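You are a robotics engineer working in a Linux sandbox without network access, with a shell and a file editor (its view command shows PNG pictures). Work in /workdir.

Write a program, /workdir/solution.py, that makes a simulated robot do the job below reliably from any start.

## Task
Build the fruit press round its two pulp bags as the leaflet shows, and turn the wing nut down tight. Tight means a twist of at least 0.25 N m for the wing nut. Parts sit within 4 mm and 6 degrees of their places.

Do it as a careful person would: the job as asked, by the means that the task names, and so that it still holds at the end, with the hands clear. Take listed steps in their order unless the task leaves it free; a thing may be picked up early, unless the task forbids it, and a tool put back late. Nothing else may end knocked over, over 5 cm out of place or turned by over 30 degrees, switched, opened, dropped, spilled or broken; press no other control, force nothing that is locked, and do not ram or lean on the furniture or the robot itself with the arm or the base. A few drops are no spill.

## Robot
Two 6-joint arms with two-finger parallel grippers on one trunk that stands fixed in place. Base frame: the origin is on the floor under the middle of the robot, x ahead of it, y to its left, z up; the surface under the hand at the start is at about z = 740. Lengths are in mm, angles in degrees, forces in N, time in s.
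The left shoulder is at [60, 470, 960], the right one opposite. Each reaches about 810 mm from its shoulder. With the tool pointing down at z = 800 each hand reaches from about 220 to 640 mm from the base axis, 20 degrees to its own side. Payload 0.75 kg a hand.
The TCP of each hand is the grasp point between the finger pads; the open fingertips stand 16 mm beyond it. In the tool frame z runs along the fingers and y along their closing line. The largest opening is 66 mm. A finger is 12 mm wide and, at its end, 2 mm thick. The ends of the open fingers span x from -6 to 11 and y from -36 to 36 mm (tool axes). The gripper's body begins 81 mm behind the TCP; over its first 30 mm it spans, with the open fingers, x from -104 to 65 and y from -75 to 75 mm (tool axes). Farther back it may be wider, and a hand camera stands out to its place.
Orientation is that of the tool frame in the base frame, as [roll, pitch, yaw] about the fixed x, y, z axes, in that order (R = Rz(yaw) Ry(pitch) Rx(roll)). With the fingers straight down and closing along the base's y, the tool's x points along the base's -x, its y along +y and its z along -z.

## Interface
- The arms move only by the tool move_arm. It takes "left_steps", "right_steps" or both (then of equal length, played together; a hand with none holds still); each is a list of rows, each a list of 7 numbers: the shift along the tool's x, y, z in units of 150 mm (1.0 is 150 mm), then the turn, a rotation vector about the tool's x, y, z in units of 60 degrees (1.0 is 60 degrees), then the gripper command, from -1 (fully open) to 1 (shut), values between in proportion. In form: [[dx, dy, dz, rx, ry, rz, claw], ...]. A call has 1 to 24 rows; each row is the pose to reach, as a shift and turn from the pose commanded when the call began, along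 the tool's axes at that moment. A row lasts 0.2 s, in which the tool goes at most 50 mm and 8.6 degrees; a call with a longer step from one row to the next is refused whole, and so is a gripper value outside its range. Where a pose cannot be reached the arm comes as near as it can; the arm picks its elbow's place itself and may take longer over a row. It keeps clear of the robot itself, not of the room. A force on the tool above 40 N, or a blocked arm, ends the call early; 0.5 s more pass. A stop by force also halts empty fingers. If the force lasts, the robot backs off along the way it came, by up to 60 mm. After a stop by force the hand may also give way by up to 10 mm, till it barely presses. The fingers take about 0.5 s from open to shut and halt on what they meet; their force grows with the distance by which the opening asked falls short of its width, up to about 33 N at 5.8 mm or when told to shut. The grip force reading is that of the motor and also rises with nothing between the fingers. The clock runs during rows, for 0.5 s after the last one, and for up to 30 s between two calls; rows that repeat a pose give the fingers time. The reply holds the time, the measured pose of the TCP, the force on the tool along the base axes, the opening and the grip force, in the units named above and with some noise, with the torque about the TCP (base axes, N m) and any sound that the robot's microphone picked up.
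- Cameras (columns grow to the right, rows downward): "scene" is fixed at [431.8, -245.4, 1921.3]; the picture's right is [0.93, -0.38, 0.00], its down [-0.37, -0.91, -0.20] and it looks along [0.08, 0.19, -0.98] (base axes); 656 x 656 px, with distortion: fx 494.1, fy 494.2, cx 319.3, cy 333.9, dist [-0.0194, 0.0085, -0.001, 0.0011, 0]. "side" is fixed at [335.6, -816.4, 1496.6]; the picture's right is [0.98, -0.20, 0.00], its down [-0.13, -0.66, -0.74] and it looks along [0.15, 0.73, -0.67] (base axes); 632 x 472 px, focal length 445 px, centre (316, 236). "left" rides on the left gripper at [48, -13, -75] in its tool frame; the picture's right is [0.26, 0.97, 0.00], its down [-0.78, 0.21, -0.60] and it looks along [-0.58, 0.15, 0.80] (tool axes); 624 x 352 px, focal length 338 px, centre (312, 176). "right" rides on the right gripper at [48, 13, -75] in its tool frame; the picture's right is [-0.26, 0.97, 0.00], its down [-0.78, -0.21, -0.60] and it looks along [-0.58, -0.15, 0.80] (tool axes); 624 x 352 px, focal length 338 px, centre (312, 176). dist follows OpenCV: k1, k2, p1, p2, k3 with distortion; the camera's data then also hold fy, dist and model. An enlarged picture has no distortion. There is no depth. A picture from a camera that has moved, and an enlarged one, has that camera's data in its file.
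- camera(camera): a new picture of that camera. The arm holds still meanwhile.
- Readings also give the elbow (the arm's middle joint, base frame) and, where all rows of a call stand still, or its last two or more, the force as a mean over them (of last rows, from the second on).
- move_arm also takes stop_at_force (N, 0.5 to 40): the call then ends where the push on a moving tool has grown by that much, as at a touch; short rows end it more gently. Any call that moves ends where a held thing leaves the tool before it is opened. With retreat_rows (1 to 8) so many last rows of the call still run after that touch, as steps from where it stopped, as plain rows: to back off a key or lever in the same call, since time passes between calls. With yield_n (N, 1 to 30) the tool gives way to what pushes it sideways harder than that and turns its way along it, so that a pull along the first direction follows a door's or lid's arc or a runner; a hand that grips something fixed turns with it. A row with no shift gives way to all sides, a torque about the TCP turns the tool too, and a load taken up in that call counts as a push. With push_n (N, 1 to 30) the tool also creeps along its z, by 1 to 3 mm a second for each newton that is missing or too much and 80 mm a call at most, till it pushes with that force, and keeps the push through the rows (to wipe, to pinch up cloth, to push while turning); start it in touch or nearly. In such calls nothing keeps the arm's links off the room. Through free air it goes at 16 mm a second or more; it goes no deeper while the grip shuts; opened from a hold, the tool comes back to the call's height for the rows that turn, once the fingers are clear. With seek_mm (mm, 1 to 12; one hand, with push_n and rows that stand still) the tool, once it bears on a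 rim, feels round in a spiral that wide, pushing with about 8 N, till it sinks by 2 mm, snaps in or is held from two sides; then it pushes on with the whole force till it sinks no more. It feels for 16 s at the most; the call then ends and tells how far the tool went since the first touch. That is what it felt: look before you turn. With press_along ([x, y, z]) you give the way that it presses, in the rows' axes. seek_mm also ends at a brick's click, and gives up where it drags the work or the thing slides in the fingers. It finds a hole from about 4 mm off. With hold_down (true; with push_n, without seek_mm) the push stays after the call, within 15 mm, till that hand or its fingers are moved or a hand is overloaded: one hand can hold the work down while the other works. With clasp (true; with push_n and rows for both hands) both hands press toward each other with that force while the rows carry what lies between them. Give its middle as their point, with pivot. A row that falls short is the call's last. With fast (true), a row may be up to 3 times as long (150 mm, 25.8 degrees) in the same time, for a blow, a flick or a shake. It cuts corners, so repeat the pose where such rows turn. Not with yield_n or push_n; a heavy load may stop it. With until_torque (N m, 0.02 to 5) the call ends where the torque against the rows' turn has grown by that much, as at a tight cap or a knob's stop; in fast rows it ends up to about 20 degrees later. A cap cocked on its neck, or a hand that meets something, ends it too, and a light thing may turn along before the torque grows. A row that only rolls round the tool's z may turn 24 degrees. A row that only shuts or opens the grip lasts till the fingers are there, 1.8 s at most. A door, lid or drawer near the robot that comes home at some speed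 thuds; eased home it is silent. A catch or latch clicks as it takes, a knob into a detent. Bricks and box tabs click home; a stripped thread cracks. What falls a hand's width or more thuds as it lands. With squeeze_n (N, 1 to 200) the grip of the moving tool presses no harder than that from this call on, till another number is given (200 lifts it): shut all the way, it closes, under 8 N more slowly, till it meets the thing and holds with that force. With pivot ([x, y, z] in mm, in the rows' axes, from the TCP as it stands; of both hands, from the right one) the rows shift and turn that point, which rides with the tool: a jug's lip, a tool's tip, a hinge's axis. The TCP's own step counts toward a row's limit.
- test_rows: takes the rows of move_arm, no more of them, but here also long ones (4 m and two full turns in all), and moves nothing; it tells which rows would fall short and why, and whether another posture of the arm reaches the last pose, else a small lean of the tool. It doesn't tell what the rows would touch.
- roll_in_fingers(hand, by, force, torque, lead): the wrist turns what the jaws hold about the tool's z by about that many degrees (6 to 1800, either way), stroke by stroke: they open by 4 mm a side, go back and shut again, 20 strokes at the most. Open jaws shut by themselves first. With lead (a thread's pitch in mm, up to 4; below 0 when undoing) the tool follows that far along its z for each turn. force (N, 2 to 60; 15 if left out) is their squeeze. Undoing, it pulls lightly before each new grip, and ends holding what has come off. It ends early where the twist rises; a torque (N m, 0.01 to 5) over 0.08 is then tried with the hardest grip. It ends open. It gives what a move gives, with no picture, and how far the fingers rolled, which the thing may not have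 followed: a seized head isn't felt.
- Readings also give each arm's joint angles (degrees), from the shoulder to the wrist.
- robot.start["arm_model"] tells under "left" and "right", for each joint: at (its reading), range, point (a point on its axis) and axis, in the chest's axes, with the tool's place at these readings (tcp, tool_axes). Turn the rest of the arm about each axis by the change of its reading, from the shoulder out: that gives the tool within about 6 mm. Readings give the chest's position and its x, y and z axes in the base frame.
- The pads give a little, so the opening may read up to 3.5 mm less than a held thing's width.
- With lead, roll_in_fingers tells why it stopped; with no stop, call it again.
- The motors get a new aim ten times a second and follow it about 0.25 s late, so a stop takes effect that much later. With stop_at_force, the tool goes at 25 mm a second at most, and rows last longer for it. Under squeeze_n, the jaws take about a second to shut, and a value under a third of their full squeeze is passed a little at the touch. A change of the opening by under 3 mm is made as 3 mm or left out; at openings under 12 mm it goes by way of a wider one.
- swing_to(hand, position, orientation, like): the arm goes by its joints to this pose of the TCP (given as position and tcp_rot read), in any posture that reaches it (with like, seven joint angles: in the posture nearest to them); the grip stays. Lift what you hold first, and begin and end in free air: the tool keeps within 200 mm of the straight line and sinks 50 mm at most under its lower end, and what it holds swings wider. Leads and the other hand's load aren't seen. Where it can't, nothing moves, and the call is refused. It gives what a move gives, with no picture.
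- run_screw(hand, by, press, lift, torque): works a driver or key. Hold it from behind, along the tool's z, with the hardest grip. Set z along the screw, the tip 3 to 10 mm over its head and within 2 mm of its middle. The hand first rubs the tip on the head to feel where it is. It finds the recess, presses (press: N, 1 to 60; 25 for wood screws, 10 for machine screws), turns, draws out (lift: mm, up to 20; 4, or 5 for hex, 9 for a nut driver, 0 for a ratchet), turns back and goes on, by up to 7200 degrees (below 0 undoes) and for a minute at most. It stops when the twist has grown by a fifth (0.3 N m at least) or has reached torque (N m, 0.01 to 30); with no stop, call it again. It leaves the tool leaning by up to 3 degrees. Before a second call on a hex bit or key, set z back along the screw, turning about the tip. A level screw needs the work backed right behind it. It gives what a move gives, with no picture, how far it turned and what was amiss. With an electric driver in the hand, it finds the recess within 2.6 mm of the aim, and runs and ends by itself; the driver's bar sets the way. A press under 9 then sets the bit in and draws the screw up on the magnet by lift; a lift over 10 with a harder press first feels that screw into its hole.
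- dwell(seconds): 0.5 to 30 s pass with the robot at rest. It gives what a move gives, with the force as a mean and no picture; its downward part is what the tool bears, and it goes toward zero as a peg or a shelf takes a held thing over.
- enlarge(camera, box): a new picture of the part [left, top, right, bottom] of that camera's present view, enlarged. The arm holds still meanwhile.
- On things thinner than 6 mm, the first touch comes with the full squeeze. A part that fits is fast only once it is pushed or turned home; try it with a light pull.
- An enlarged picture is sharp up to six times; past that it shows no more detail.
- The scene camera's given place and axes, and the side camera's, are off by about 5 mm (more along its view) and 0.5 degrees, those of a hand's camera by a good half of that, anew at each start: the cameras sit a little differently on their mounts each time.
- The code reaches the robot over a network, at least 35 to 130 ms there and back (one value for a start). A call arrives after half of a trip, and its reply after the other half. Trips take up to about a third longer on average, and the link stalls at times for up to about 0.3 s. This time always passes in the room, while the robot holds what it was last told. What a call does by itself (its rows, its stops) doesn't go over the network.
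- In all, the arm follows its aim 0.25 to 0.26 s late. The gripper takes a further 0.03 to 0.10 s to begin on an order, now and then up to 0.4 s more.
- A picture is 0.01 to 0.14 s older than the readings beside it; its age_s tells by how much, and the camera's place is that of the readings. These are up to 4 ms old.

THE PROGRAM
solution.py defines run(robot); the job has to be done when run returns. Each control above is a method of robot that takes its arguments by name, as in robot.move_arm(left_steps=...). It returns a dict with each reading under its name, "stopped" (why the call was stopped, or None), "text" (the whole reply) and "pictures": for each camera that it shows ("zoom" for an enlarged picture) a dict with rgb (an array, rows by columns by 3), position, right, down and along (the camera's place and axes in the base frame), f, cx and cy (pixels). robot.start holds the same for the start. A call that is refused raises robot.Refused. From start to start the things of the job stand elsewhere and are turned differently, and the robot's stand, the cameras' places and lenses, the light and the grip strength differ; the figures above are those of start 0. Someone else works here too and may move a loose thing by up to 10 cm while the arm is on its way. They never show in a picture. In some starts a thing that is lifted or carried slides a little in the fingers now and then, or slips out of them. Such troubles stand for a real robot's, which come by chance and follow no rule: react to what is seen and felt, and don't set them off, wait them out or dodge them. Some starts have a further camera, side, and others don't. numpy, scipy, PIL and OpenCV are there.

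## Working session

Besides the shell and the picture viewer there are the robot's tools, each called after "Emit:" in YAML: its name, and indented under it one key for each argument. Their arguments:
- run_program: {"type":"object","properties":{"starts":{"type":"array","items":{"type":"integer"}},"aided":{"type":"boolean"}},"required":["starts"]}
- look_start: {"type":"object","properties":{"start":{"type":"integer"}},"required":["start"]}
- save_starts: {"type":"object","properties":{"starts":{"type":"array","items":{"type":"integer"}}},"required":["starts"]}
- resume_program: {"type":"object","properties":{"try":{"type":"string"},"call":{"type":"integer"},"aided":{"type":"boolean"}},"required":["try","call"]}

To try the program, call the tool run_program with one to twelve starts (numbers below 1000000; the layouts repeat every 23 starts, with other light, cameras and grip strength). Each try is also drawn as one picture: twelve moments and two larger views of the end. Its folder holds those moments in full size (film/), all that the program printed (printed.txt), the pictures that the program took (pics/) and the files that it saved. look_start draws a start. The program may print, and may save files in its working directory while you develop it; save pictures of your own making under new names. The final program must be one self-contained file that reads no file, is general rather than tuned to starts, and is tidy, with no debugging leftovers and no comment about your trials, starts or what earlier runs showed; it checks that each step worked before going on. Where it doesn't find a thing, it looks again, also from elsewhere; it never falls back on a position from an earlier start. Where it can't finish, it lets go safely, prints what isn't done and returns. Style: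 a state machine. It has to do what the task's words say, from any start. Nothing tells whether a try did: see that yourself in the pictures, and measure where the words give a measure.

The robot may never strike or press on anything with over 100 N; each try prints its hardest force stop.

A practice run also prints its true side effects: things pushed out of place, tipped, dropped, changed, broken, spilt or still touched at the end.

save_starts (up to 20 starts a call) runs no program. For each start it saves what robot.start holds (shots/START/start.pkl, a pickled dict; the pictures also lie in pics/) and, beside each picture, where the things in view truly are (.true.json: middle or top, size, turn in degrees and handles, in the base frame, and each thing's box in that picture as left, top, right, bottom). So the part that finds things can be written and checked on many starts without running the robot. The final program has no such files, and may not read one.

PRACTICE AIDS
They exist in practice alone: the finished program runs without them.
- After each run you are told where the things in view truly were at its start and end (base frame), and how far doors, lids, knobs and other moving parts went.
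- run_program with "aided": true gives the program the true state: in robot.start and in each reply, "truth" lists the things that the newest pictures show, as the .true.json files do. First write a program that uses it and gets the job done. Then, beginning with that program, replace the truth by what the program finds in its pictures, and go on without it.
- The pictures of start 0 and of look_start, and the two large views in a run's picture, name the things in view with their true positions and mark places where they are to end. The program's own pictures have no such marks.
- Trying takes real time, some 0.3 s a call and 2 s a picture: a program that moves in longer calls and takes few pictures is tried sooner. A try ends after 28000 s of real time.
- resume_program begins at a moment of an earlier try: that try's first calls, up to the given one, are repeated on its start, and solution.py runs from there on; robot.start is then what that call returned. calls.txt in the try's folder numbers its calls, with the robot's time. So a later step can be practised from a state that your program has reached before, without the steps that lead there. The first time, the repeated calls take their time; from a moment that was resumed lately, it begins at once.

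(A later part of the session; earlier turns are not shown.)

```bash
cd /workdir; wc -l src/*.py; cat src/45_arm.py
```

```text
   287 src/10_geometry.py
    20 src/20_kit.py
   163 src/25_parts.py
   343 src/30_vision.py
   140 src/35_finder.py
   202 src/40_arm_model.py
   200 src/45_arm.py
   358 src/50_planner.py
    83 src/52_nudging.py
    19 src/55_leaflet.py
   179 src/60_cell.py
   174 src/70_skills.py
   124 src/75_nut.py
   141 src/80_machine.py
  2433 total


# ---------------------------------------------------------------- driving an arm

def read_pose(reply, hand):
    return pose(Rotation.from_euler("xyz", reply[f"{hand}_tcp_rot"], degrees=True).as_matrix(), reply[f"{hand}_position"])


class Slack:
    """How far the soft joints come to rest from their aim: they sag under weight and stick within a band.

    A Kalman filter for each joint follows an offset and the width of that band.
    """
    SAG = np.array([0, 0.135, 0.11, 0.2, 0.1, 0.2])
    SOFTNESS = np.degrees(1 / np.array([65, 120, 150, 20, 60, 15]))
    NOISE = np.array([0.07, 0.14, 0.22, 0.14, 0.2, 0.25])
    DRIFT = np.array([0.0003, 0.002, 0.002, 0.001, 0.001, 0.001])

    def __init__(self, hand):
        self.hand, self.weight = hand, 0.0
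        self.state = np.column_stack([np.zeros(6), [0.12, 0.85, 0.35, 0.33, 0.33, 0.2]])
        self.covariance = np.array([spread([sigma, sigma]) for sigma in self.NOISE])

    def carry(self, weight):
        self.covariance[:, 0, 0] += (self.SOFTNESS * [0, 2, 1, 0.3, 0.5, 0.1] * (weight - self.weight)) ** 2
        self.weight = weight

    def ways(self, change):
        return np.clip(change / self.NOISE, -1, 1)

    def lag(self, q, change):
        """Reading minus aim, at the end of a change of the joints."""
        own = gravity(self.hand, q)
        sag = self.SAG * own + self.SOFTNESS * (gravity(self.hand, q, self.weight) - own)
        return sag + self.state[:, 0] - self.state[:, 1] * self.ways(change)

    def learn(self, aim, q, change, travel):
        self.covariance[:, 0, 0] += np.minimum(self.DRIFT * travel, self.NOISE) ** 2 + (0.25 * self.NOISE) ** 2
        row = np.column_stack([np.ones(6), -self.ways(change)])
        gain = (self.covariance @ row[..., None])[..., 0]
        variance = (gain * row).sum(1) + self.NOISE ** 2
        moved = np.abs(change) > self.NOISE
        self.state += gain * (moved * (q - aim - self.lag(q, change)) / variance)[:, None]
        self.covariance -= gain[:, :, None] * gain[:, None] * (moved / variance)[:, None, None]


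class Arm:
    """One arm with its gripper and camera. What it holds is load, a Part whose pose is in the tool frame."""

    def __init__(self, robot, hand):
        self.robot, self.hand = robot, hand
        self.aim = read_pose(robot.start, hand)
        self.calibration = Calibration(hand, inv(self.aim) @ camera_pose(robot.start["pictures"][hand]))
        self.slack, self.claw, self.load, self.width = Slack(hand), -1.0, None, 0.0
        self.sample = View.of(robot.start["pictures"][hand], np.eye(4))
        self.read(robot.start)

    def read(self, reply):
        rough = np.delete(reply[f"{self.hand}_joint angles"], 2)
        self.q = joints_near(self.hand, rough, read_pose(reply, self.hand))
        self.opening = reply[f"{self.hand}_opening"]
        self.force, self.moment = np.array(reply[f"{self.hand}_contact_force"]), np.array(reply[f"{self.hand}_moment"])

    @property
    def tool(self):
        return self.calibration.tool(self.q)

    @property
    def shoulder(self):
        return self.calibration.frames(self.q)[0][:3, 3]

    @property
    def held(self):
        """The load where it is in the world."""
        return Part(self.load.kind, self.tool @ self.load.pose)

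    def hold(self, load):
        self.load = load
        self.slack.carry(load.kind.weight if load else 0.0)

    def solids(self, q=None, opening=None):
        """The arm's bodies, without its load."""
        frames = self.calibration.frames(self.q if q is None else q)
        hand = finger_solids(self.opening if opening is None else opening) + HAND_SOLID
        return hand.at(frames[6]) + FOREARM_SOLID.at(frames[2]) + UPPER_ARM_SOLID.at(frames[1])

    def room(self, q, obstacles, most=30.0):
        """How far the hand, its load and the forearm are from the obstacles at the readings q."""
        frames = self.calibration.frames(q)
        points = [hand_points(frames[6], self.opening), apply(frames[2], FOREARM_BALLS[:, :3])]
        radii = [HAND_BALLS[:, 3], FOREARM_BALLS[:, 3]]
        if self.load:
            points.append(apply(frames[6] @ self.load.pose, self.load.kind.dots))
            radii.append(np.zeros(len(self.load.kind.dots)))
        return obstacles.gap(np.concatenate(points, -2), np.concatenate(radii), most).min(-1)

    def joints(self, T, near):
        """The readings for a tool pose, in the wrist posture of the readings near."""
        both = self.calibration.joints(T)
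        apart = np.nan_to_num(np.abs(both - near).max(-1), nan=np.inf)
        if apart.min() > 90:
            raise Trouble(f"a pose is out of the {self.hand} arm's reach")
        return both[apart.argmin()]

    def swing(self, *stops):
        """Goes through the readings stops by the joints."""
        aims = [joints_near(self.hand, self.q, self.aim)]
        for before, q in zip([self.q, *stops], stops):
            aim = q - self.slack.lag(q, q - before)
            way = forward(self.hand, np.linspace(aims[-1], aim, 41))
            steps = np.linalg.norm(twist(inv(way[:-1]) @ way[1:]).reshape(-1, 2, 3), axis=2)
            count = int(max((40 * steps / [46, 8]).max(), np.abs(aim - aims[-1]).max() / 12)) + 1
            aims += [*np.linspace(aims[-1], aim, count + 1)[1:], aim]
        self.play(forward(self.hand, np.array(aims[1:])))
        if np.abs(self.q - stops[-1]).max() > 12:
            self.aim = forward(self.hand, self.q)
            raise Trouble(f"the {self.hand} arm did not get where it was sent")

    def play(self, aims, **options):
        """Sends the tool through aims (base frame), one for each row."""
        for first in range(0, len(aims), 24):
            steps = twist(inv(self.aim) @ aims[first:first + 24]) / [150, 150, 150, 60, 60, 60]
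            rows = np.c_[steps, np.full(len(steps), self.claw)].tolist()
            try:
                reply = self.robot.move_arm(**{f"{self.hand}_steps": rows}, **options)
            except self.robot.Refused as refusal:
                raise Trouble(f"the {self.hand} arm refused a move: {refusal}")
            self.read(reply)
            self.aim = forward(self.hand, self.q) if reply["stopped"] else aims[first:first + 24][-1]
            if reply["stopped"]:
                raise Stopped(f"the {self.hand} arm stopped: {reply['stopped']}")

    def glide(self, *tools, pace=14.0, spin=4.0, free=True, **options):
        """Moves the tool on straight lines through world poses, by up to pace mm and spin degrees a row.
        Free: it touches nothing."""
        path, changes, here = [self.q], [], self.tool
        for T in tools:
            step, first = twist(inv(here) @ T), len(path) - 1
            count = int(max(np.linalg.norm(step[:3]) / pace, np.linalg.norm(step[3:]) / spin)) + 1
            for stop in between(here, T, np.arange(1, count + 1) / count):
                path.append(self.joints(stop, path[-1]))
                changes.append(path[-1] - path[max(first, len(path) - 1 - int(20 / pace + 1))])
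            here = T
        aims = path[1:] - self.slack.lag(np.array(path[1:]), np.array(changes))
        self.play(forward(self.hand, np.vstack([aims, aims[-1]])), **options)
        if free:
            self.slack.learn(aims[-1], self.q, changes[-1], np.abs(path[-1] - path[0]).sum())

    def miss(self, T, point):
        """Where a point (tool frame) is, from where it would be with the tool at T."""
        return (self.tool - T)[:3] @ np.append(point, 1)

    def settle(self, T, point, tolerance, tries=4):
        """Aims at T again until a point (tool frame) is near enough; height counts less."""
        for _ in range(tries):
            if np.linalg.norm(self.miss(T, point) * [1, 1, 0.4]) < tolerance:
                break
            self.glide(T)

    def lower(self, T, point):
        """Lowers the tool to T, pushing a little where it stays high; tells whether a point (tool frame) got there."""
        push = 0.0
        for _ in range(3):
            self.glide(shift(-push * Z) @ T, pace=7, free=False)
            miss = self.miss(T, point)
            if not 2.5 < miss[2] < 9:
                break
            push += min(miss[2], 5)
        return miss[2] < 3.5 and np.hypot(*miss[:2]) < 7

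    def set_jaws(self, opening, squeeze=200):
        self.claw = float(np.clip(1 - 2 * opening / FULL_OPENING, -1, 1))
        self.play(np.array([self.aim] * 2), squeeze_n=squeeze)

    def sight(self, tool, opening, part, cover):
        """How many stretches of a part's edges the camera would see with the tool at a pose."""
        self.sample.T, self.sample.cover = tool @ self.calibration.mount, finger_solids(opening).grown(2).at(tool)
        return self.sample.shown(part.edges, cover + part.core).sum()

    def picture(self, cover=Solids()):
        """A view from the hand's camera, placed by the calibration."""
        picture = self.robot.camera(camera=self.hand)["pictures"][self.hand]
        self.q = joints_near(self.hand, self.q, camera_pose(picture) @ inv(self.calibration.given_mount))
        view = View.of(picture, np.eye(4))
        view.q, view.opening, view.others = self.q, self.opening, cover
        return self.place(view)

    def place(self, view):
        """Gives one of this arm's views the pose that the calibration expects."""
        view.T, view.doubt = self.calibration.expect(view.q)
        view.cover = finger_solids(view.opening).grown(2).at(self.calibration.tool(view.q)) + view.others
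        return view

    def calibrate(self, view, built, cover=Solids()):
        """Learns from the fixed things in one of this arm's views; tells whether it showed them clearly."""
        fit = locate_camera(self.place(view), built, cover)
        if fit:
            self.calibration.learn(view.q, view.T, fit.information)
            view.cover = finger_solids(view.opening).grown(2).at(view.T @ inv(self.calibration.mount)) + view.others
        return fit is not None
```

```bash
cd /workdir; cat src/60_cell.py src/55_leaflet.py
```

```text
# ---------------------------------------------------------------- the bench as the robot knows it

# Where the left camera looks at the bench from, and at what (base frame); the right one mirrors it.
LOOKOUTS = np.array([
    [(400, 170, 1090), (540, 20, 800)], [(500, 270, 1050), (540, 50, 790)], [(300, 120, 1030), (470, 40, 780)],
    [(400, 290, 1050), (370, 100, 755)], [(330, 260, 1050), (400, 420, 755)], [(470, 330, 1050), (610, 450, 755)],
    [(540, 400, 1030), (630, 220, 755)]], float)
UNKNOWN = Solids.box((-300, 400), (-620, 620), (TABLE, 890))


class Cell:
    """The two arms, the scene camera, and the parts that lie loose or are built in, the base first."""

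    def __init__(self, robot):
        self.robot, self.arms = robot, [Arm(robot, hand) for hand in HANDS]
        self.loose, self.built, self.stands = [], [Part(BASE, np.eye(4))], RACK_SOLID
        self.scene = self.close_up = None

    @property
    def press(self):
        return self.built[0].pose

    @property
    def cover(self):
        return RACK_SOLID + bodies(self.built)

    def other(self, arm):
        return self.arms[arm is self.arms[0]]

    def obstacles(self, but=None):
        return self.stands + bodies(part for part in self.loose + self.built if part is not but)

    # Moving

    def go(self, arm, q, extra=Solids()):
        """Swings an arm to the readings q, clear of everything; tells whether there was a way."""
        other = self.other(arm)
        extra = extra + other.solids() + (other.held.solids if other.load else Solids())
        stops = route(arm, q, self.obstacles() + GROUND + extra)
        if stops:
            arm.swing(*stops)
        return stops is not None

    def park(self, arm, extra=Solids()):
        if np.abs(arm.q - PARKED).max() > 4 and not self.go(arm, PARKED, extra):
            raise Trouble(f"the {arm.hand} arm has no way back")

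    def travel(self, arm, q, later=(), extra=Solids()):
        """Swings an arm to the readings q; parks the other if it is in the way of this or of later postures."""
        other = self.other(arm)
        if arm.room(np.array([q, *later]), other.solids()).min() < 25 or not self.go(arm, q, extra):
            self.park(other, extra)
            if not self.go(arm, q, extra):
                raise Trouble(f"the {arm.hand} arm finds no way to its work")

    # Looking

    def zoom(self, point, half, cover=Solids()):
        """An enlarged view from the scene camera that reaches half mm to each side of a point."""
        whole = self.robot.start["pictures"]["scene"]
        local = apply(inv(self.scene), point[None])[0] / [1, 1, whole["f"]]
        half, size = half / local[2], np.array(whole["rgb"].shape[1::-1])
        middle = np.clip(local[:2] / local[2] + (whole["cx"], whole["cy"]), half, size - half)
        picture = self.robot.enlarge(camera="scene", box=[*map(float, middle - half), *map(float, middle + half)])
        view = View.of(picture["pictures"]["zoom"], self.scene, cover)
        view.doubt = spread([0.6, 0.6, 1.5, 0.03, 0.03, 0.1])
        return view

    def find_press(self):
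        """Clears the view and sets up the world frame."""
        for arm in self.arms:
            arm.swing(PARKED)
        height, width = self.robot.start["pictures"]["scene"]["rgb"].shape[:2]
        picture = self.robot.enlarge(camera="scene", box=[0, 0, width, height])["pictures"]["zoom"]
        base = find_kit(picture)
        self.scene, self.stands = base @ camera_pose(picture), RACK_SOLID + FURNITURE + TRUNK.at(base)
        for arm in self.arms:
            arm.calibration.base = base

    def overhead(self):
        tiles = [self.zoom(np.array([x, y, MAT]), 205) for y in (-420, -140, 140, 420) for x in (-130, 120)]
        top = View.overhead(tiles, (-300, 290), (-640, 640))
        before, top.doubt = top.T, spread([12, 12, 8, 0.5, 0.5, 0.6])
        if not locate_camera(top, self.built):
            raise Trouble("the scene camera does not show the press clearly")
        self.scene = top.T @ inv(before) @ self.scene
        return top

    def press_zoom(self, cover):
        """An enlarged view of the press. The first places that view for good; later ones follow the press
        if it has been pushed."""
        view = self.zoom(890 * Z, 140, cover)
        if not self.close_up:
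            locate_camera(view, self.built)
            self.close_up = view.T, view.doubt
        view.T, view.doubt = self.close_up[0], np.zeros((6, 6))
        for sigma, coarse in ((1.5, (3, 2)), (18, (16, 10, 6, 3, 2))):
            fit = Fit(BASE.edges, self.press, [view], self.press, spread([sigma, sigma, 0.01, 0.01, 0.01, sigma / 2]),
                      bodies(self.built[1:]), BASE.core).solve(coarse, count=240, keep=2)
            if fit.count < 40 or fit.quality > 0.7:
                break
        if fit.count >= 40 and fit.quality > 0.7 and np.linalg.norm(fit.d) > 0.7:
            push = fit.pose @ inv(self.press)
            for part in self.built:
                part.pose = push @ part.pose
        view.doubt = self.close_up[1]
        return view

    def look_round(self, arm, offset):
        """Views of the arm's half of the bench; each calibrates the arm further."""
        views, missed = [], []
        near = np.array(list(itertools.product((0, -35, -70), (0, 35, -35), (0, -30))), float)
        for eye, target in apply(arm.calibration.base, (LOOKOUTS + [offset, 0 * offset]) * [1, SIDE[arm.hand], 1]):
            q = viewpoint(arm, eye + near, target, lambda place: -np.linalg.norm(place - eye) / 25, self.obstacles() + UNKNOWN)
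            if q is not None and self.go(arm, q, UNKNOWN):
                arm.glide(arm.calibration.tool(q) @ shift(4 * Z))
                views.append(arm.picture())
                missed += [views[-1]] * (not arm.calibrate(views[-1], self.built))
        self.park(arm, UNKNOWN)
        for view in missed:
            arm.calibrate(view, self.built)
        if len(arm.calibration.sightings) < 3:
            raise Trouble(f"the {arm.hand} camera does not show the press clearly")
        return views

    def survey(self, offset):
        """Finds all the loose parts anew; offset shifts the places that the hands look from."""
        for arm in self.arms:
            self.park(arm)
        if self.close_up:
            self.press_zoom(Solids())
        top = self.overhead()
        if not self.close_up:
            self.press_zoom(Solids())
        views = [view for arm in self.arms for view in self.look_round(arm, offset)]
        finder = Finder(top, views, self.built)
        self.loose = [part for kind in KINDS
                      for part in finder.find(kind, kind.count - sum(part.kind is kind for part in self.built))]

    def watch(self, arm, points, cover, keep_off):
        """Brings an arm's camera to where it sees most of some points, well clear of keep_off."""
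        target, elevations = points.mean(0), np.radians([25, 40, 55, 70])
        ways = (AROUND[:, None] * np.cos(elevations)[:, None] + np.outer(np.sin(elevations), Z)).reshape(-1, 3)

        def worth(eye):
            return (12 * (1 - cover.hide(points, eye).mean()) - np.linalg.norm(eye - target) / 40
                    - 4 * abs(unit(eye - target)[2] - 0.7))

        q = viewpoint(arm, target + np.vstack([200 * ways, 260 * ways, 330 * ways]), target, worth,
                      self.obstacles() + keep_off, 1.5)
        if q is not None:
            arm.set_jaws(FULL_OPENING)
            if self.go(arm, q):
                arm.glide(arm.calibration.tool(q) @ shift(3 * Z))

    def press_views(self, load=Solids()):
        """Views of the press from all cameras that face it, placed by the fixed things in them."""
        views = [self.press_zoom(Solids.union(arm.solids() for arm in self.arms).grown(2) + load)]
        views[0].cover = Solids.union(arm.solids() for arm in self.arms).grown(2)
        for arm in self.arms:
            camera = arm.tool @ arm.calibration.mount
            if angle_between(camera[:3, 2], 900 * Z - camera[:3, 3]) < 75 and arm.q[1] > PARKED[1] + 5:
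                views.append(arm.picture(self.other(arm).solids()))
                arm.calibrate(views[-1], self.built, load)
        return views

    def measure(self, part, views, frame, sigmas, wide, cover):
        """The part as the views show it. Beforehand it is known to within sigmas along a frame's axes;
        if it does not show there, it is sought within wide."""
        def fit(scatter, coarse, count):
            return Fit(part.kind.edges, part.pose, views, frame, spread(scatter), cover, part.kind.core).solve(coarse, count=count)

        best = fit(sigmas, (4, 3, 2), 240)
        if best.quality < 0.66 and best.count > 8:
            far = fit(wide, (10, 6, 4, 3, 2), 960)
            best = far if far.quality > best.quality + 0.06 else best
        return Part(part.kind, best.pose, best.quality)


# ---------------------------------------------------------------- the leaflet

def about_spindle(angle, radius, height):
    return turn(Z, angle) @ shift((radius, 0, height))


LEAFLET = [
    Job(SLEEVE, about_spindle(0, 0, 858), 164, [(3, 0), (25, -1.5), (50, -4)], 0.8),
    *(Job(STAVE, about_spindle(angle, 58.3, 852), 27, [(2, 0), (12, -1), (16, -3)], 0.7)
      for angle in (18, -18, 54, -54, 90, -90, 126, -126, 162, -162)),
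    Job(HOOP, about_spindle(0, 0, 907), 15, [(0, 0), (4, -1), (8, -2)], 0.8),
    *(Job(BAG, about_spindle(angle, 31.2, 861), 99, [(28, 0), (36, -1), (48, -3)], 1.0) for angle in (0, 180)),
    *(Job(BOARD, about_spindle(angle, 30.2, 915), 13, [(1, 0), (4, -1), (7, -2.5)], 0.8) for angle in (90, -90)),
    *(Job(BLOCK, about_spindle(angle, 21.5, 938), 3, [(0, 0)], 0.8) for angle in (0, 180)),
    Job(PLATE, about_spindle(0, 0, 956), 32, [(0, 0), (5, -1)], 0.8),
    Job(NUT, about_spindle(np.arange(0, 180, 30), 0, 987.2), 8, [(2, 0)], 0.6),
]
```

```bash
cd /workdir; cat src/70_skills.py src/75_nut.py
```

```text
# ---------------------------------------------------------------- handling parts

CLEAR_FIT = 0.5
# How far off a part may be at first and at worst: on the bench, in the other hand, in the jaws, in the press.
ON_BENCH = (2.5, 2.5, 2, 2.5, 2.5, 3), (10, 10, 4, 6, 6, 12)
OFFERED = (2, 2, 2, 2.5, 2.5, 2.5), (6, 6, 6, 10, 10, 10)
IN_JAWS = (2.5, 1.5, 2.5, 3, 4, 3), (7, 3, 7, 9, 18, 9)
JUST_SEEN = (1.5, 1.5, 1.5, 1.5, 2, 1.5), (5, 3, 5, 5, 15, 5)
IN_PLACE = (2, 2, 2, 2, 2, 3), (7, 7, 14, 10, 10, 10)


def check_hold(arm):
    """Makes sure that the jaws stand as wide as the part that they should hold."""
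    if not -7 < arm.opening - arm.width < 9:
        kind = arm.load.kind
        arm.hold(None)
        raise Trouble(f"the {kind.name} is not in the {arm.hand} hand")


def take(cell, taking, sigmas, cover):
    """From the outer end of its way in, an arm closes in on the part, looking as it goes, and grips it."""
    arm, part, views = taking.arm, taking.part, []
    guess, obstacles = Part(part.kind, part.pose), cell.obstacles(part)
    for offset in taking.way.shifts[::-1]:
        arm.glide(shift(offset) @ taking.tool)
        views.append(arm.picture(cover))
        views[-1].doubt = Calibration.SCATTER
        seen = cell.measure(guess, views, shift(guess.middle), *sigmas, obstacles)
        if seen.quality > CLEAR_FIT:
            part.pose = seen.pose
    if seen.quality < CLEAR_FIT:
        raise Trouble(f"the {part.kind.name} is not where it was")
    if (obstacles + cover).gap(hand_points(taking.tool, taking.opening), HAND_BALLS[:, 3], 0).min() < -4:
        raise Trouble(f"the {part.kind.name} lies otherwise than it seemed")
    arm.glide(taking.tool, pace=10)
    arm.settle(taking.tool, PAD, 1.5, 2)
    grasp = inv(part.pose) @ arm.tool
    arm.set_jaws(0)
    arm.width = taking.width
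    arm.hold(Part(part.kind, inv(grasp)))
    check_hold(arm)


def look_in_hand(cell, arm, grasp, cover=Solids()):
    """Finds how the load sits in the jaws, which may have squared it to a grasp."""
    view = arm.picture(cover)
    view.doubt = np.zeros((6, 6))
    guesses = [arm.held, Part(arm.load.kind, arm.tool @ inv(grasp))]
    seen = max((cell.measure(guess, [view], arm.tool @ shift(PAD), *IN_JAWS, Solids()) for guess in guesses),
               key=lambda part: part.quality)
    arm.load.pose = inv(arm.tool) @ (seen if seen.quality > CLEAR_FIT else guesses[1]).pose


def back_off(cell, arm, liked, extra=Solids()):
    """Moves an arm, with its load, out of a tight spot."""
    way = way_out(arm, arm.tool, arm.q, arm.opening, cell.obstacles() + extra, liked, arm.load)
    arm.glide(*(way.outward(arm.tool) if way else [shift(50 * unit(liked[0])) @ arm.tool]))


def pick(cell, taking):
    arm = taking.arm
    arm.set_jaws(taking.opening)
    cell.travel(arm, taking.way.q[-1], taking.way.q)
    take(cell, taking, ON_BENCH, cell.other(arm).solids())
    cell.loose.remove(taking.part)
    back_off(cell, arm, [Z])
    check_hold(arm)
    look_in_hand(cell, arm, taking.grasp)


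def hand_over(cell, giver, q, taking):
    """The giver holds its load out at the readings q, and the other arm takes it."""
    taker = taking.arm
    if giver.room(q, taker.solids()) < 25:
        cell.park(taker)
    cell.travel(giver, q)
    giver.glide(giver.calibration.tool(q))
    check_hold(giver)
    taking.part.pose = giver.held.pose
    taker.set_jaws(taking.opening)
    if not cell.go(taker, taking.way.q[-1]):
        raise Trouble(f"the {taker.hand} arm finds no way to the other hand")
    try:
        take(cell, taking, OFFERED, giver.solids())
    finally:
        giver.load.pose = inv(giver.tool) @ taking.part.pose
    giver.hold(None)
    giver.set_jaws(giver.width + 2 * STAND_OFF)
    back_off(cell, giver, backward(giver.tool)[1:], taker.solids() + taker.held.solids)
    check_hold(taker)
    taker.glide(taker.tool)
    look_in_hand(cell, taker, taking.grasp, giver.solids())


def measure_load(cell, arm, sigmas):
    """Finds the load next to the press, so that the arm's readings tell where it is."""
    check_hold(arm)
    views = cell.press_views(arm.held.solids)
    seen = cell.measure(arm.held, views, arm.tool @ shift(PAD), *sigmas, cell.cover)
    if seen.quality < CLEAR_FIT:
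        raise Trouble(f"the {seen.kind.name} does not show clearly in the hand")
    arm.load.pose = inv(arm.tool) @ seen.pose


def let_go(arm, putting):
    arm.hold(None)
    arm.set_jaws(arm.width + 2 * LET_GO)
    arm.glide(*putting.way_back.outward(arm.tool))


def put(cell, arm, job, putting):
    """Sets the load into its place, trying again where it catches, and lets it go; gives the part in its place."""
    kind, other, place = job.kind, cell.other(arm), inv(cell.press) @ putting.goal
    foot = -np.ptp(apply(place, kind.corners)[:, 2]) / 2 * place[2, :3]

    def tool_at(height, offset=0.0):
        return shift(height * Z + offset) @ cell.press @ place @ inv(arm.load.pose)

    def load_point(point):
        return apply(arm.load.pose, point[None])[0]

    sweep = [*putting.way_in.q, *putting.way_back.q]
    poised = Part(kind, shift(job.poised * Z) @ putting.goal)
    cell.travel(arm, putting.way_in.q[-1], sweep)
    edges = poised.edges.points
    cell.watch(other, edges[np.argsort(edges[:, 2])[:2 * len(edges) // 3]][::2],
               cell.cover + arm.solids(arm.joints(tool_at(job.poised), sweep[0])),
               Solids.union(arm.solids(q) for q in sweep) + poised.solids + arm.held.solids)
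    arm.glide(tool_at(job.poised + 4, putting.way_in.shifts[1]))
    planned = arm.load.pose
    measure_load(cell, arm, IN_JAWS)
    if np.linalg.norm(twist(inv(planned) @ arm.load.pose)) > 10:
        raise Trouble(f"the {kind.name} has moved in the hand")
    arm.glide(tool_at(job.poised + 4, putting.way_in.shifts[0]), tool_at(job.poised + 4))
    first = max(job.entry - 12, putting.drop)
    for attempt in range(6):
        measure_load(cell, arm, JUST_SEEN)
        dither = 0.4 * attempt * heading(137 * attempt)
        arm.glide(tool_at(job.poised, dither))
        arm.settle(tool_at(job.poised, dither), load_point(foot), job.play)
        heights = np.linspace(first, putting.drop, 1 + int(np.ceil((first - putting.drop) / 45)))
        if all(arm.lower(tool_at(height, dither), load_point(foot)) for height in heights):
            measure_load(cell, arm, JUST_SEEN)
            miss = arm.miss(tool_at(putting.drop), load_point(foot))
            if miss[2] < 4 and np.hypot(*miss[:2]) < 4:
                let_go(arm, putting)
                return Part(kind, cell.press @ place)
        arm.glide(tool_at(job.poised + 4), free=False)
    raise Trouble(f"the {kind.name} does not go into its place")


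def lay_down(cell, arm):
    """Lays the load on a free spot of the bench."""
    job = laying(arm, arm.load.kind, cell.obstacles())
    putting = plan_putting(arm, arm.load, arm.width, job, cell.obstacles())
    if not putting:
        raise Trouble(f"the {job.kind.name} cannot be laid down as it is held")
    tool = putting.goal @ inv(arm.load.pose)
    cell.travel(arm, putting.way_in.q[-1], putting.way_in.q)
    poised = shift(job.poised * Z) @ tool
    arm.glide(*putting.way_in.outward(poised)[::-1], poised)
    arm.lower(shift(putting.drop * Z) @ tool, PAD)
    cell.loose.append(Part(job.kind, shift(putting.goal[2, 3] * Z - arm.held.middle[2] * Z) @ arm.held.pose))
    let_go(arm, putting)


def inspect(cell, part):
    """The part as it sits at or near its place in the press."""
    place = inv(cell.press) @ part.pose
    views = cell.press_views(part.solids)
    part.pose = cell.press @ place
    return cell.measure(part, views, shift(part.middle), *IN_PLACE, cell.cover)


# ---------------------------------------------------------------- turning the wing nut

CRANK_RADIUS, CRANK_HEIGHT = 36.0, 11.5


def look_at_nut(cell, turned):
    """Measures the nut, which should have gone clockwise by an angle; gives the angle that it went."""
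    nut = cell.built[-1]
    before = inv(cell.press) @ nut.pose
    nut.pose = nut.pose @ turn(Z, -turned)
    views = cell.press_views()
    seen = cell.measure(nut, views, shift(nut.middle), (0.7, 0.7, 1.2, 0.5, 0.5, 8), (1, 1, 2, 0.5, 0.5, 45),
                        bodies(cell.built[:-1]))
    if seen.quality < CLEAR_FIT:
        raise Trouble("the nut does not show clearly")
    nut.pose = seen.pose
    went = azimuth(before[:, 0]) - azimuth((inv(cell.press) @ nut.pose)[:, 0])
    return turned + (went - turned + 90) % 180 - 90


def inward(azimuths, pitch, flip):
    """Tool orientations that point at the spindle from some azimuths, pitched down."""
    return turn(Z, azimuths) @ turn(Y, -90 - pitch) @ turn(Z, flip)


def crank_path(arm, nut, pitch, flip, swing):
    """Tool poses by which the shut fingers push a wing from the arm's side of the spindle to the far side,
    swinging round with it by up to an angle; gives them with the angle that the nut turns."""
    home, end = azimuth(arm.shoulder - nut.middle), -110 - 0.8 * swing
    wing = (azimuth(nut.pose[:, 0]) - home - end - 25) % 180 + end + 25
    angles = np.append(np.linspace(wing + 38, end, 12), end + 18)
    tips = nut.middle + CRANK_RADIUS * heading(home + angles) + CRANK_HEIGHT * Z
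    tools = shift(tips) @ inward(home + np.interp(angles, (end, end + 205), (-swing, 30)), pitch, flip) @ shift(-PAD - Z)
    return np.array([shift(38 * Z) @ tools[0], *tools, shift(38 * Z) @ tools[-1]]), wing - end + 15


def plan_cranking(cell):
    """The arm and style for cranking, with the readings at the start."""
    styles = list(itertools.product((0, 10, 20, 30), (0, 180), (50, 35, 20)))
    options, middle = [], cell.built[-1].middle - 14 * Z
    for arm in cell.arms:
        nuts = [Part(NUT, shift(middle) @ turn(Z, azimuth(arm.shoulder - middle) + 90 - 0.8 * swing)) for *_, swing in styles]
        scores, q = appraise(arm, np.array([crank_path(arm, nut, *style)[0] for nut, style in zip(nuts, styles)]), 0.0,
                             cell.obstacles(cell.built[-1]))
        options += [(scores[i] + styles[i][2] / 15, arm, styles[i], q[i]) for i in ranked(scores, 6)]
    if not options:
        raise Trouble("no hand can crank the nut")
    return max(options, key=lambda option: option[0])[1:]


def thread_left(cell):
    """The gap between the nut and the plate."""
    plate, nut = cell.built[-2:]
    return nut.middle[2] - 13 - plate.middle[2] - 6


def crank_nut(cell, gap, strokes):
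    """Spins the nut down with a fingertip, half a turn a stroke, till only a gap is left."""
    arm, style, q = plan_cranking(cell)
    nut = cell.built[-1]
    sweep = [q]
    for tool in crank_path(arm, nut, *style)[0][::2]:
        sweep.append(arm.joints(tool, sweep[-1]))
    arm.set_jaws(0)
    cell.travel(arm, sweep[1], sweep)
    cell.watch(cell.other(arm), nut.edges.points[::3], bodies(cell.built[:-1]) + arm.solids(sweep[-1]),
               Solids.union(arm.solids(q) for q in sweep))
    look_at_nut(cell, 0)
    for _ in range(strokes):
        if thread_left(cell) < gap:
            break
        path, angle = crank_path(arm, nut, *style)
        arm.glide(path[0], pace=25, spin=7)
        arm.glide(*path[1:], spin=7, free=False)
        if look_at_nut(cell, angle) < angle - 45:
            break


def plan_twisting(cell, most):
    """The best arm and tool poses to grip the nut's hub and twist it by up to an angle, with the way in."""
    nut, options = cell.built[-1], []
    styles = list(itertools.product((0, 180), (0, 12, -12), (0, 10, 20, 35, 50), (0, 180), (0, 4)))
    grasps = np.array([shift(height * Z) @ inward(side + askew, pitch, flip) @ shift(-PAD)
                       for side, askew, pitch, flip, height in styles])
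    for arm, angle in itertools.product(cell.arms, np.geomspace(most, 12, 8)):
        tools = nut.pose @ turn(Z, np.linspace(0, -angle, 7)) @ grasps[:, None]
        scores, q = appraise(arm, tools, 44.0, cell.obstacles(nut))
        scores -= 0.1 * np.abs(styles)[:, 1]
        options += [(scores[i] + angle / 8, arm, tools[i], q[i], angle) for i in ranked(scores, 2)]
    for _, arm, tools, q, angle in sorted(options, key=lambda option: -option[0]):
        way = way_out(arm, tools[0], q, 44.0, cell.obstacles(), [Z])
        if way:
            return arm, inv(nut.pose) @ tools[0], way, angle
    raise Trouble("no hand can grip the nut")


def twist_nut(cell, most, torque):
    """Grips the nut's hub and twists it, by up to an angle or till the torque has grown so much.
    Gives the angle that the nut went and whether the torque ended the twist."""
    arm, grasp, way, angle = plan_twisting(cell, most)
    nut, other = cell.built[-1], cell.other(arm)
    arm.set_jaws(44)
    sweep = [arm.joints(nut.pose @ turn(Z, -part * angle) @ grasp, way.q[0]) for part in (0, 0.5, 1)]
    cell.travel(arm, way.q[-1], sweep)
    cell.watch(other, nut.edges.points[::3], bodies(cell.built[:-1]) + arm.solids(sweep[0]),
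               Solids.union(arm.solids(q) for q in [*sweep, *way.q]))
    arm.glide(shift(way.shifts[0]) @ nut.pose @ grasp)
    look_at_nut(cell, 0)
    start = shift(nut.middle) @ turn(Z, azimuth(nut.pose[:, 0]))
    arm.glide(start @ grasp, pace=10)
    arm.settle(start @ grasp, PAD, 1.2)
    arm.set_jaws(0)
    gripped, stopped = arm.tool, False
    try:
        arm.glide(*(start @ turn(Z, -np.linspace(0, angle, int(angle / 6) + 2)[1:]) @ inv(start) @ gripped), spin=2.1, free=False,
                  until_torque=torque)
    except Stopped:
        stopped = True
    turned = -twist(arm.tool @ inv(gripped))[5]
    arm.set_jaws(44)
    back_off(cell, arm, [Z])
    return look_at_nut(cell, turned), stopped
```

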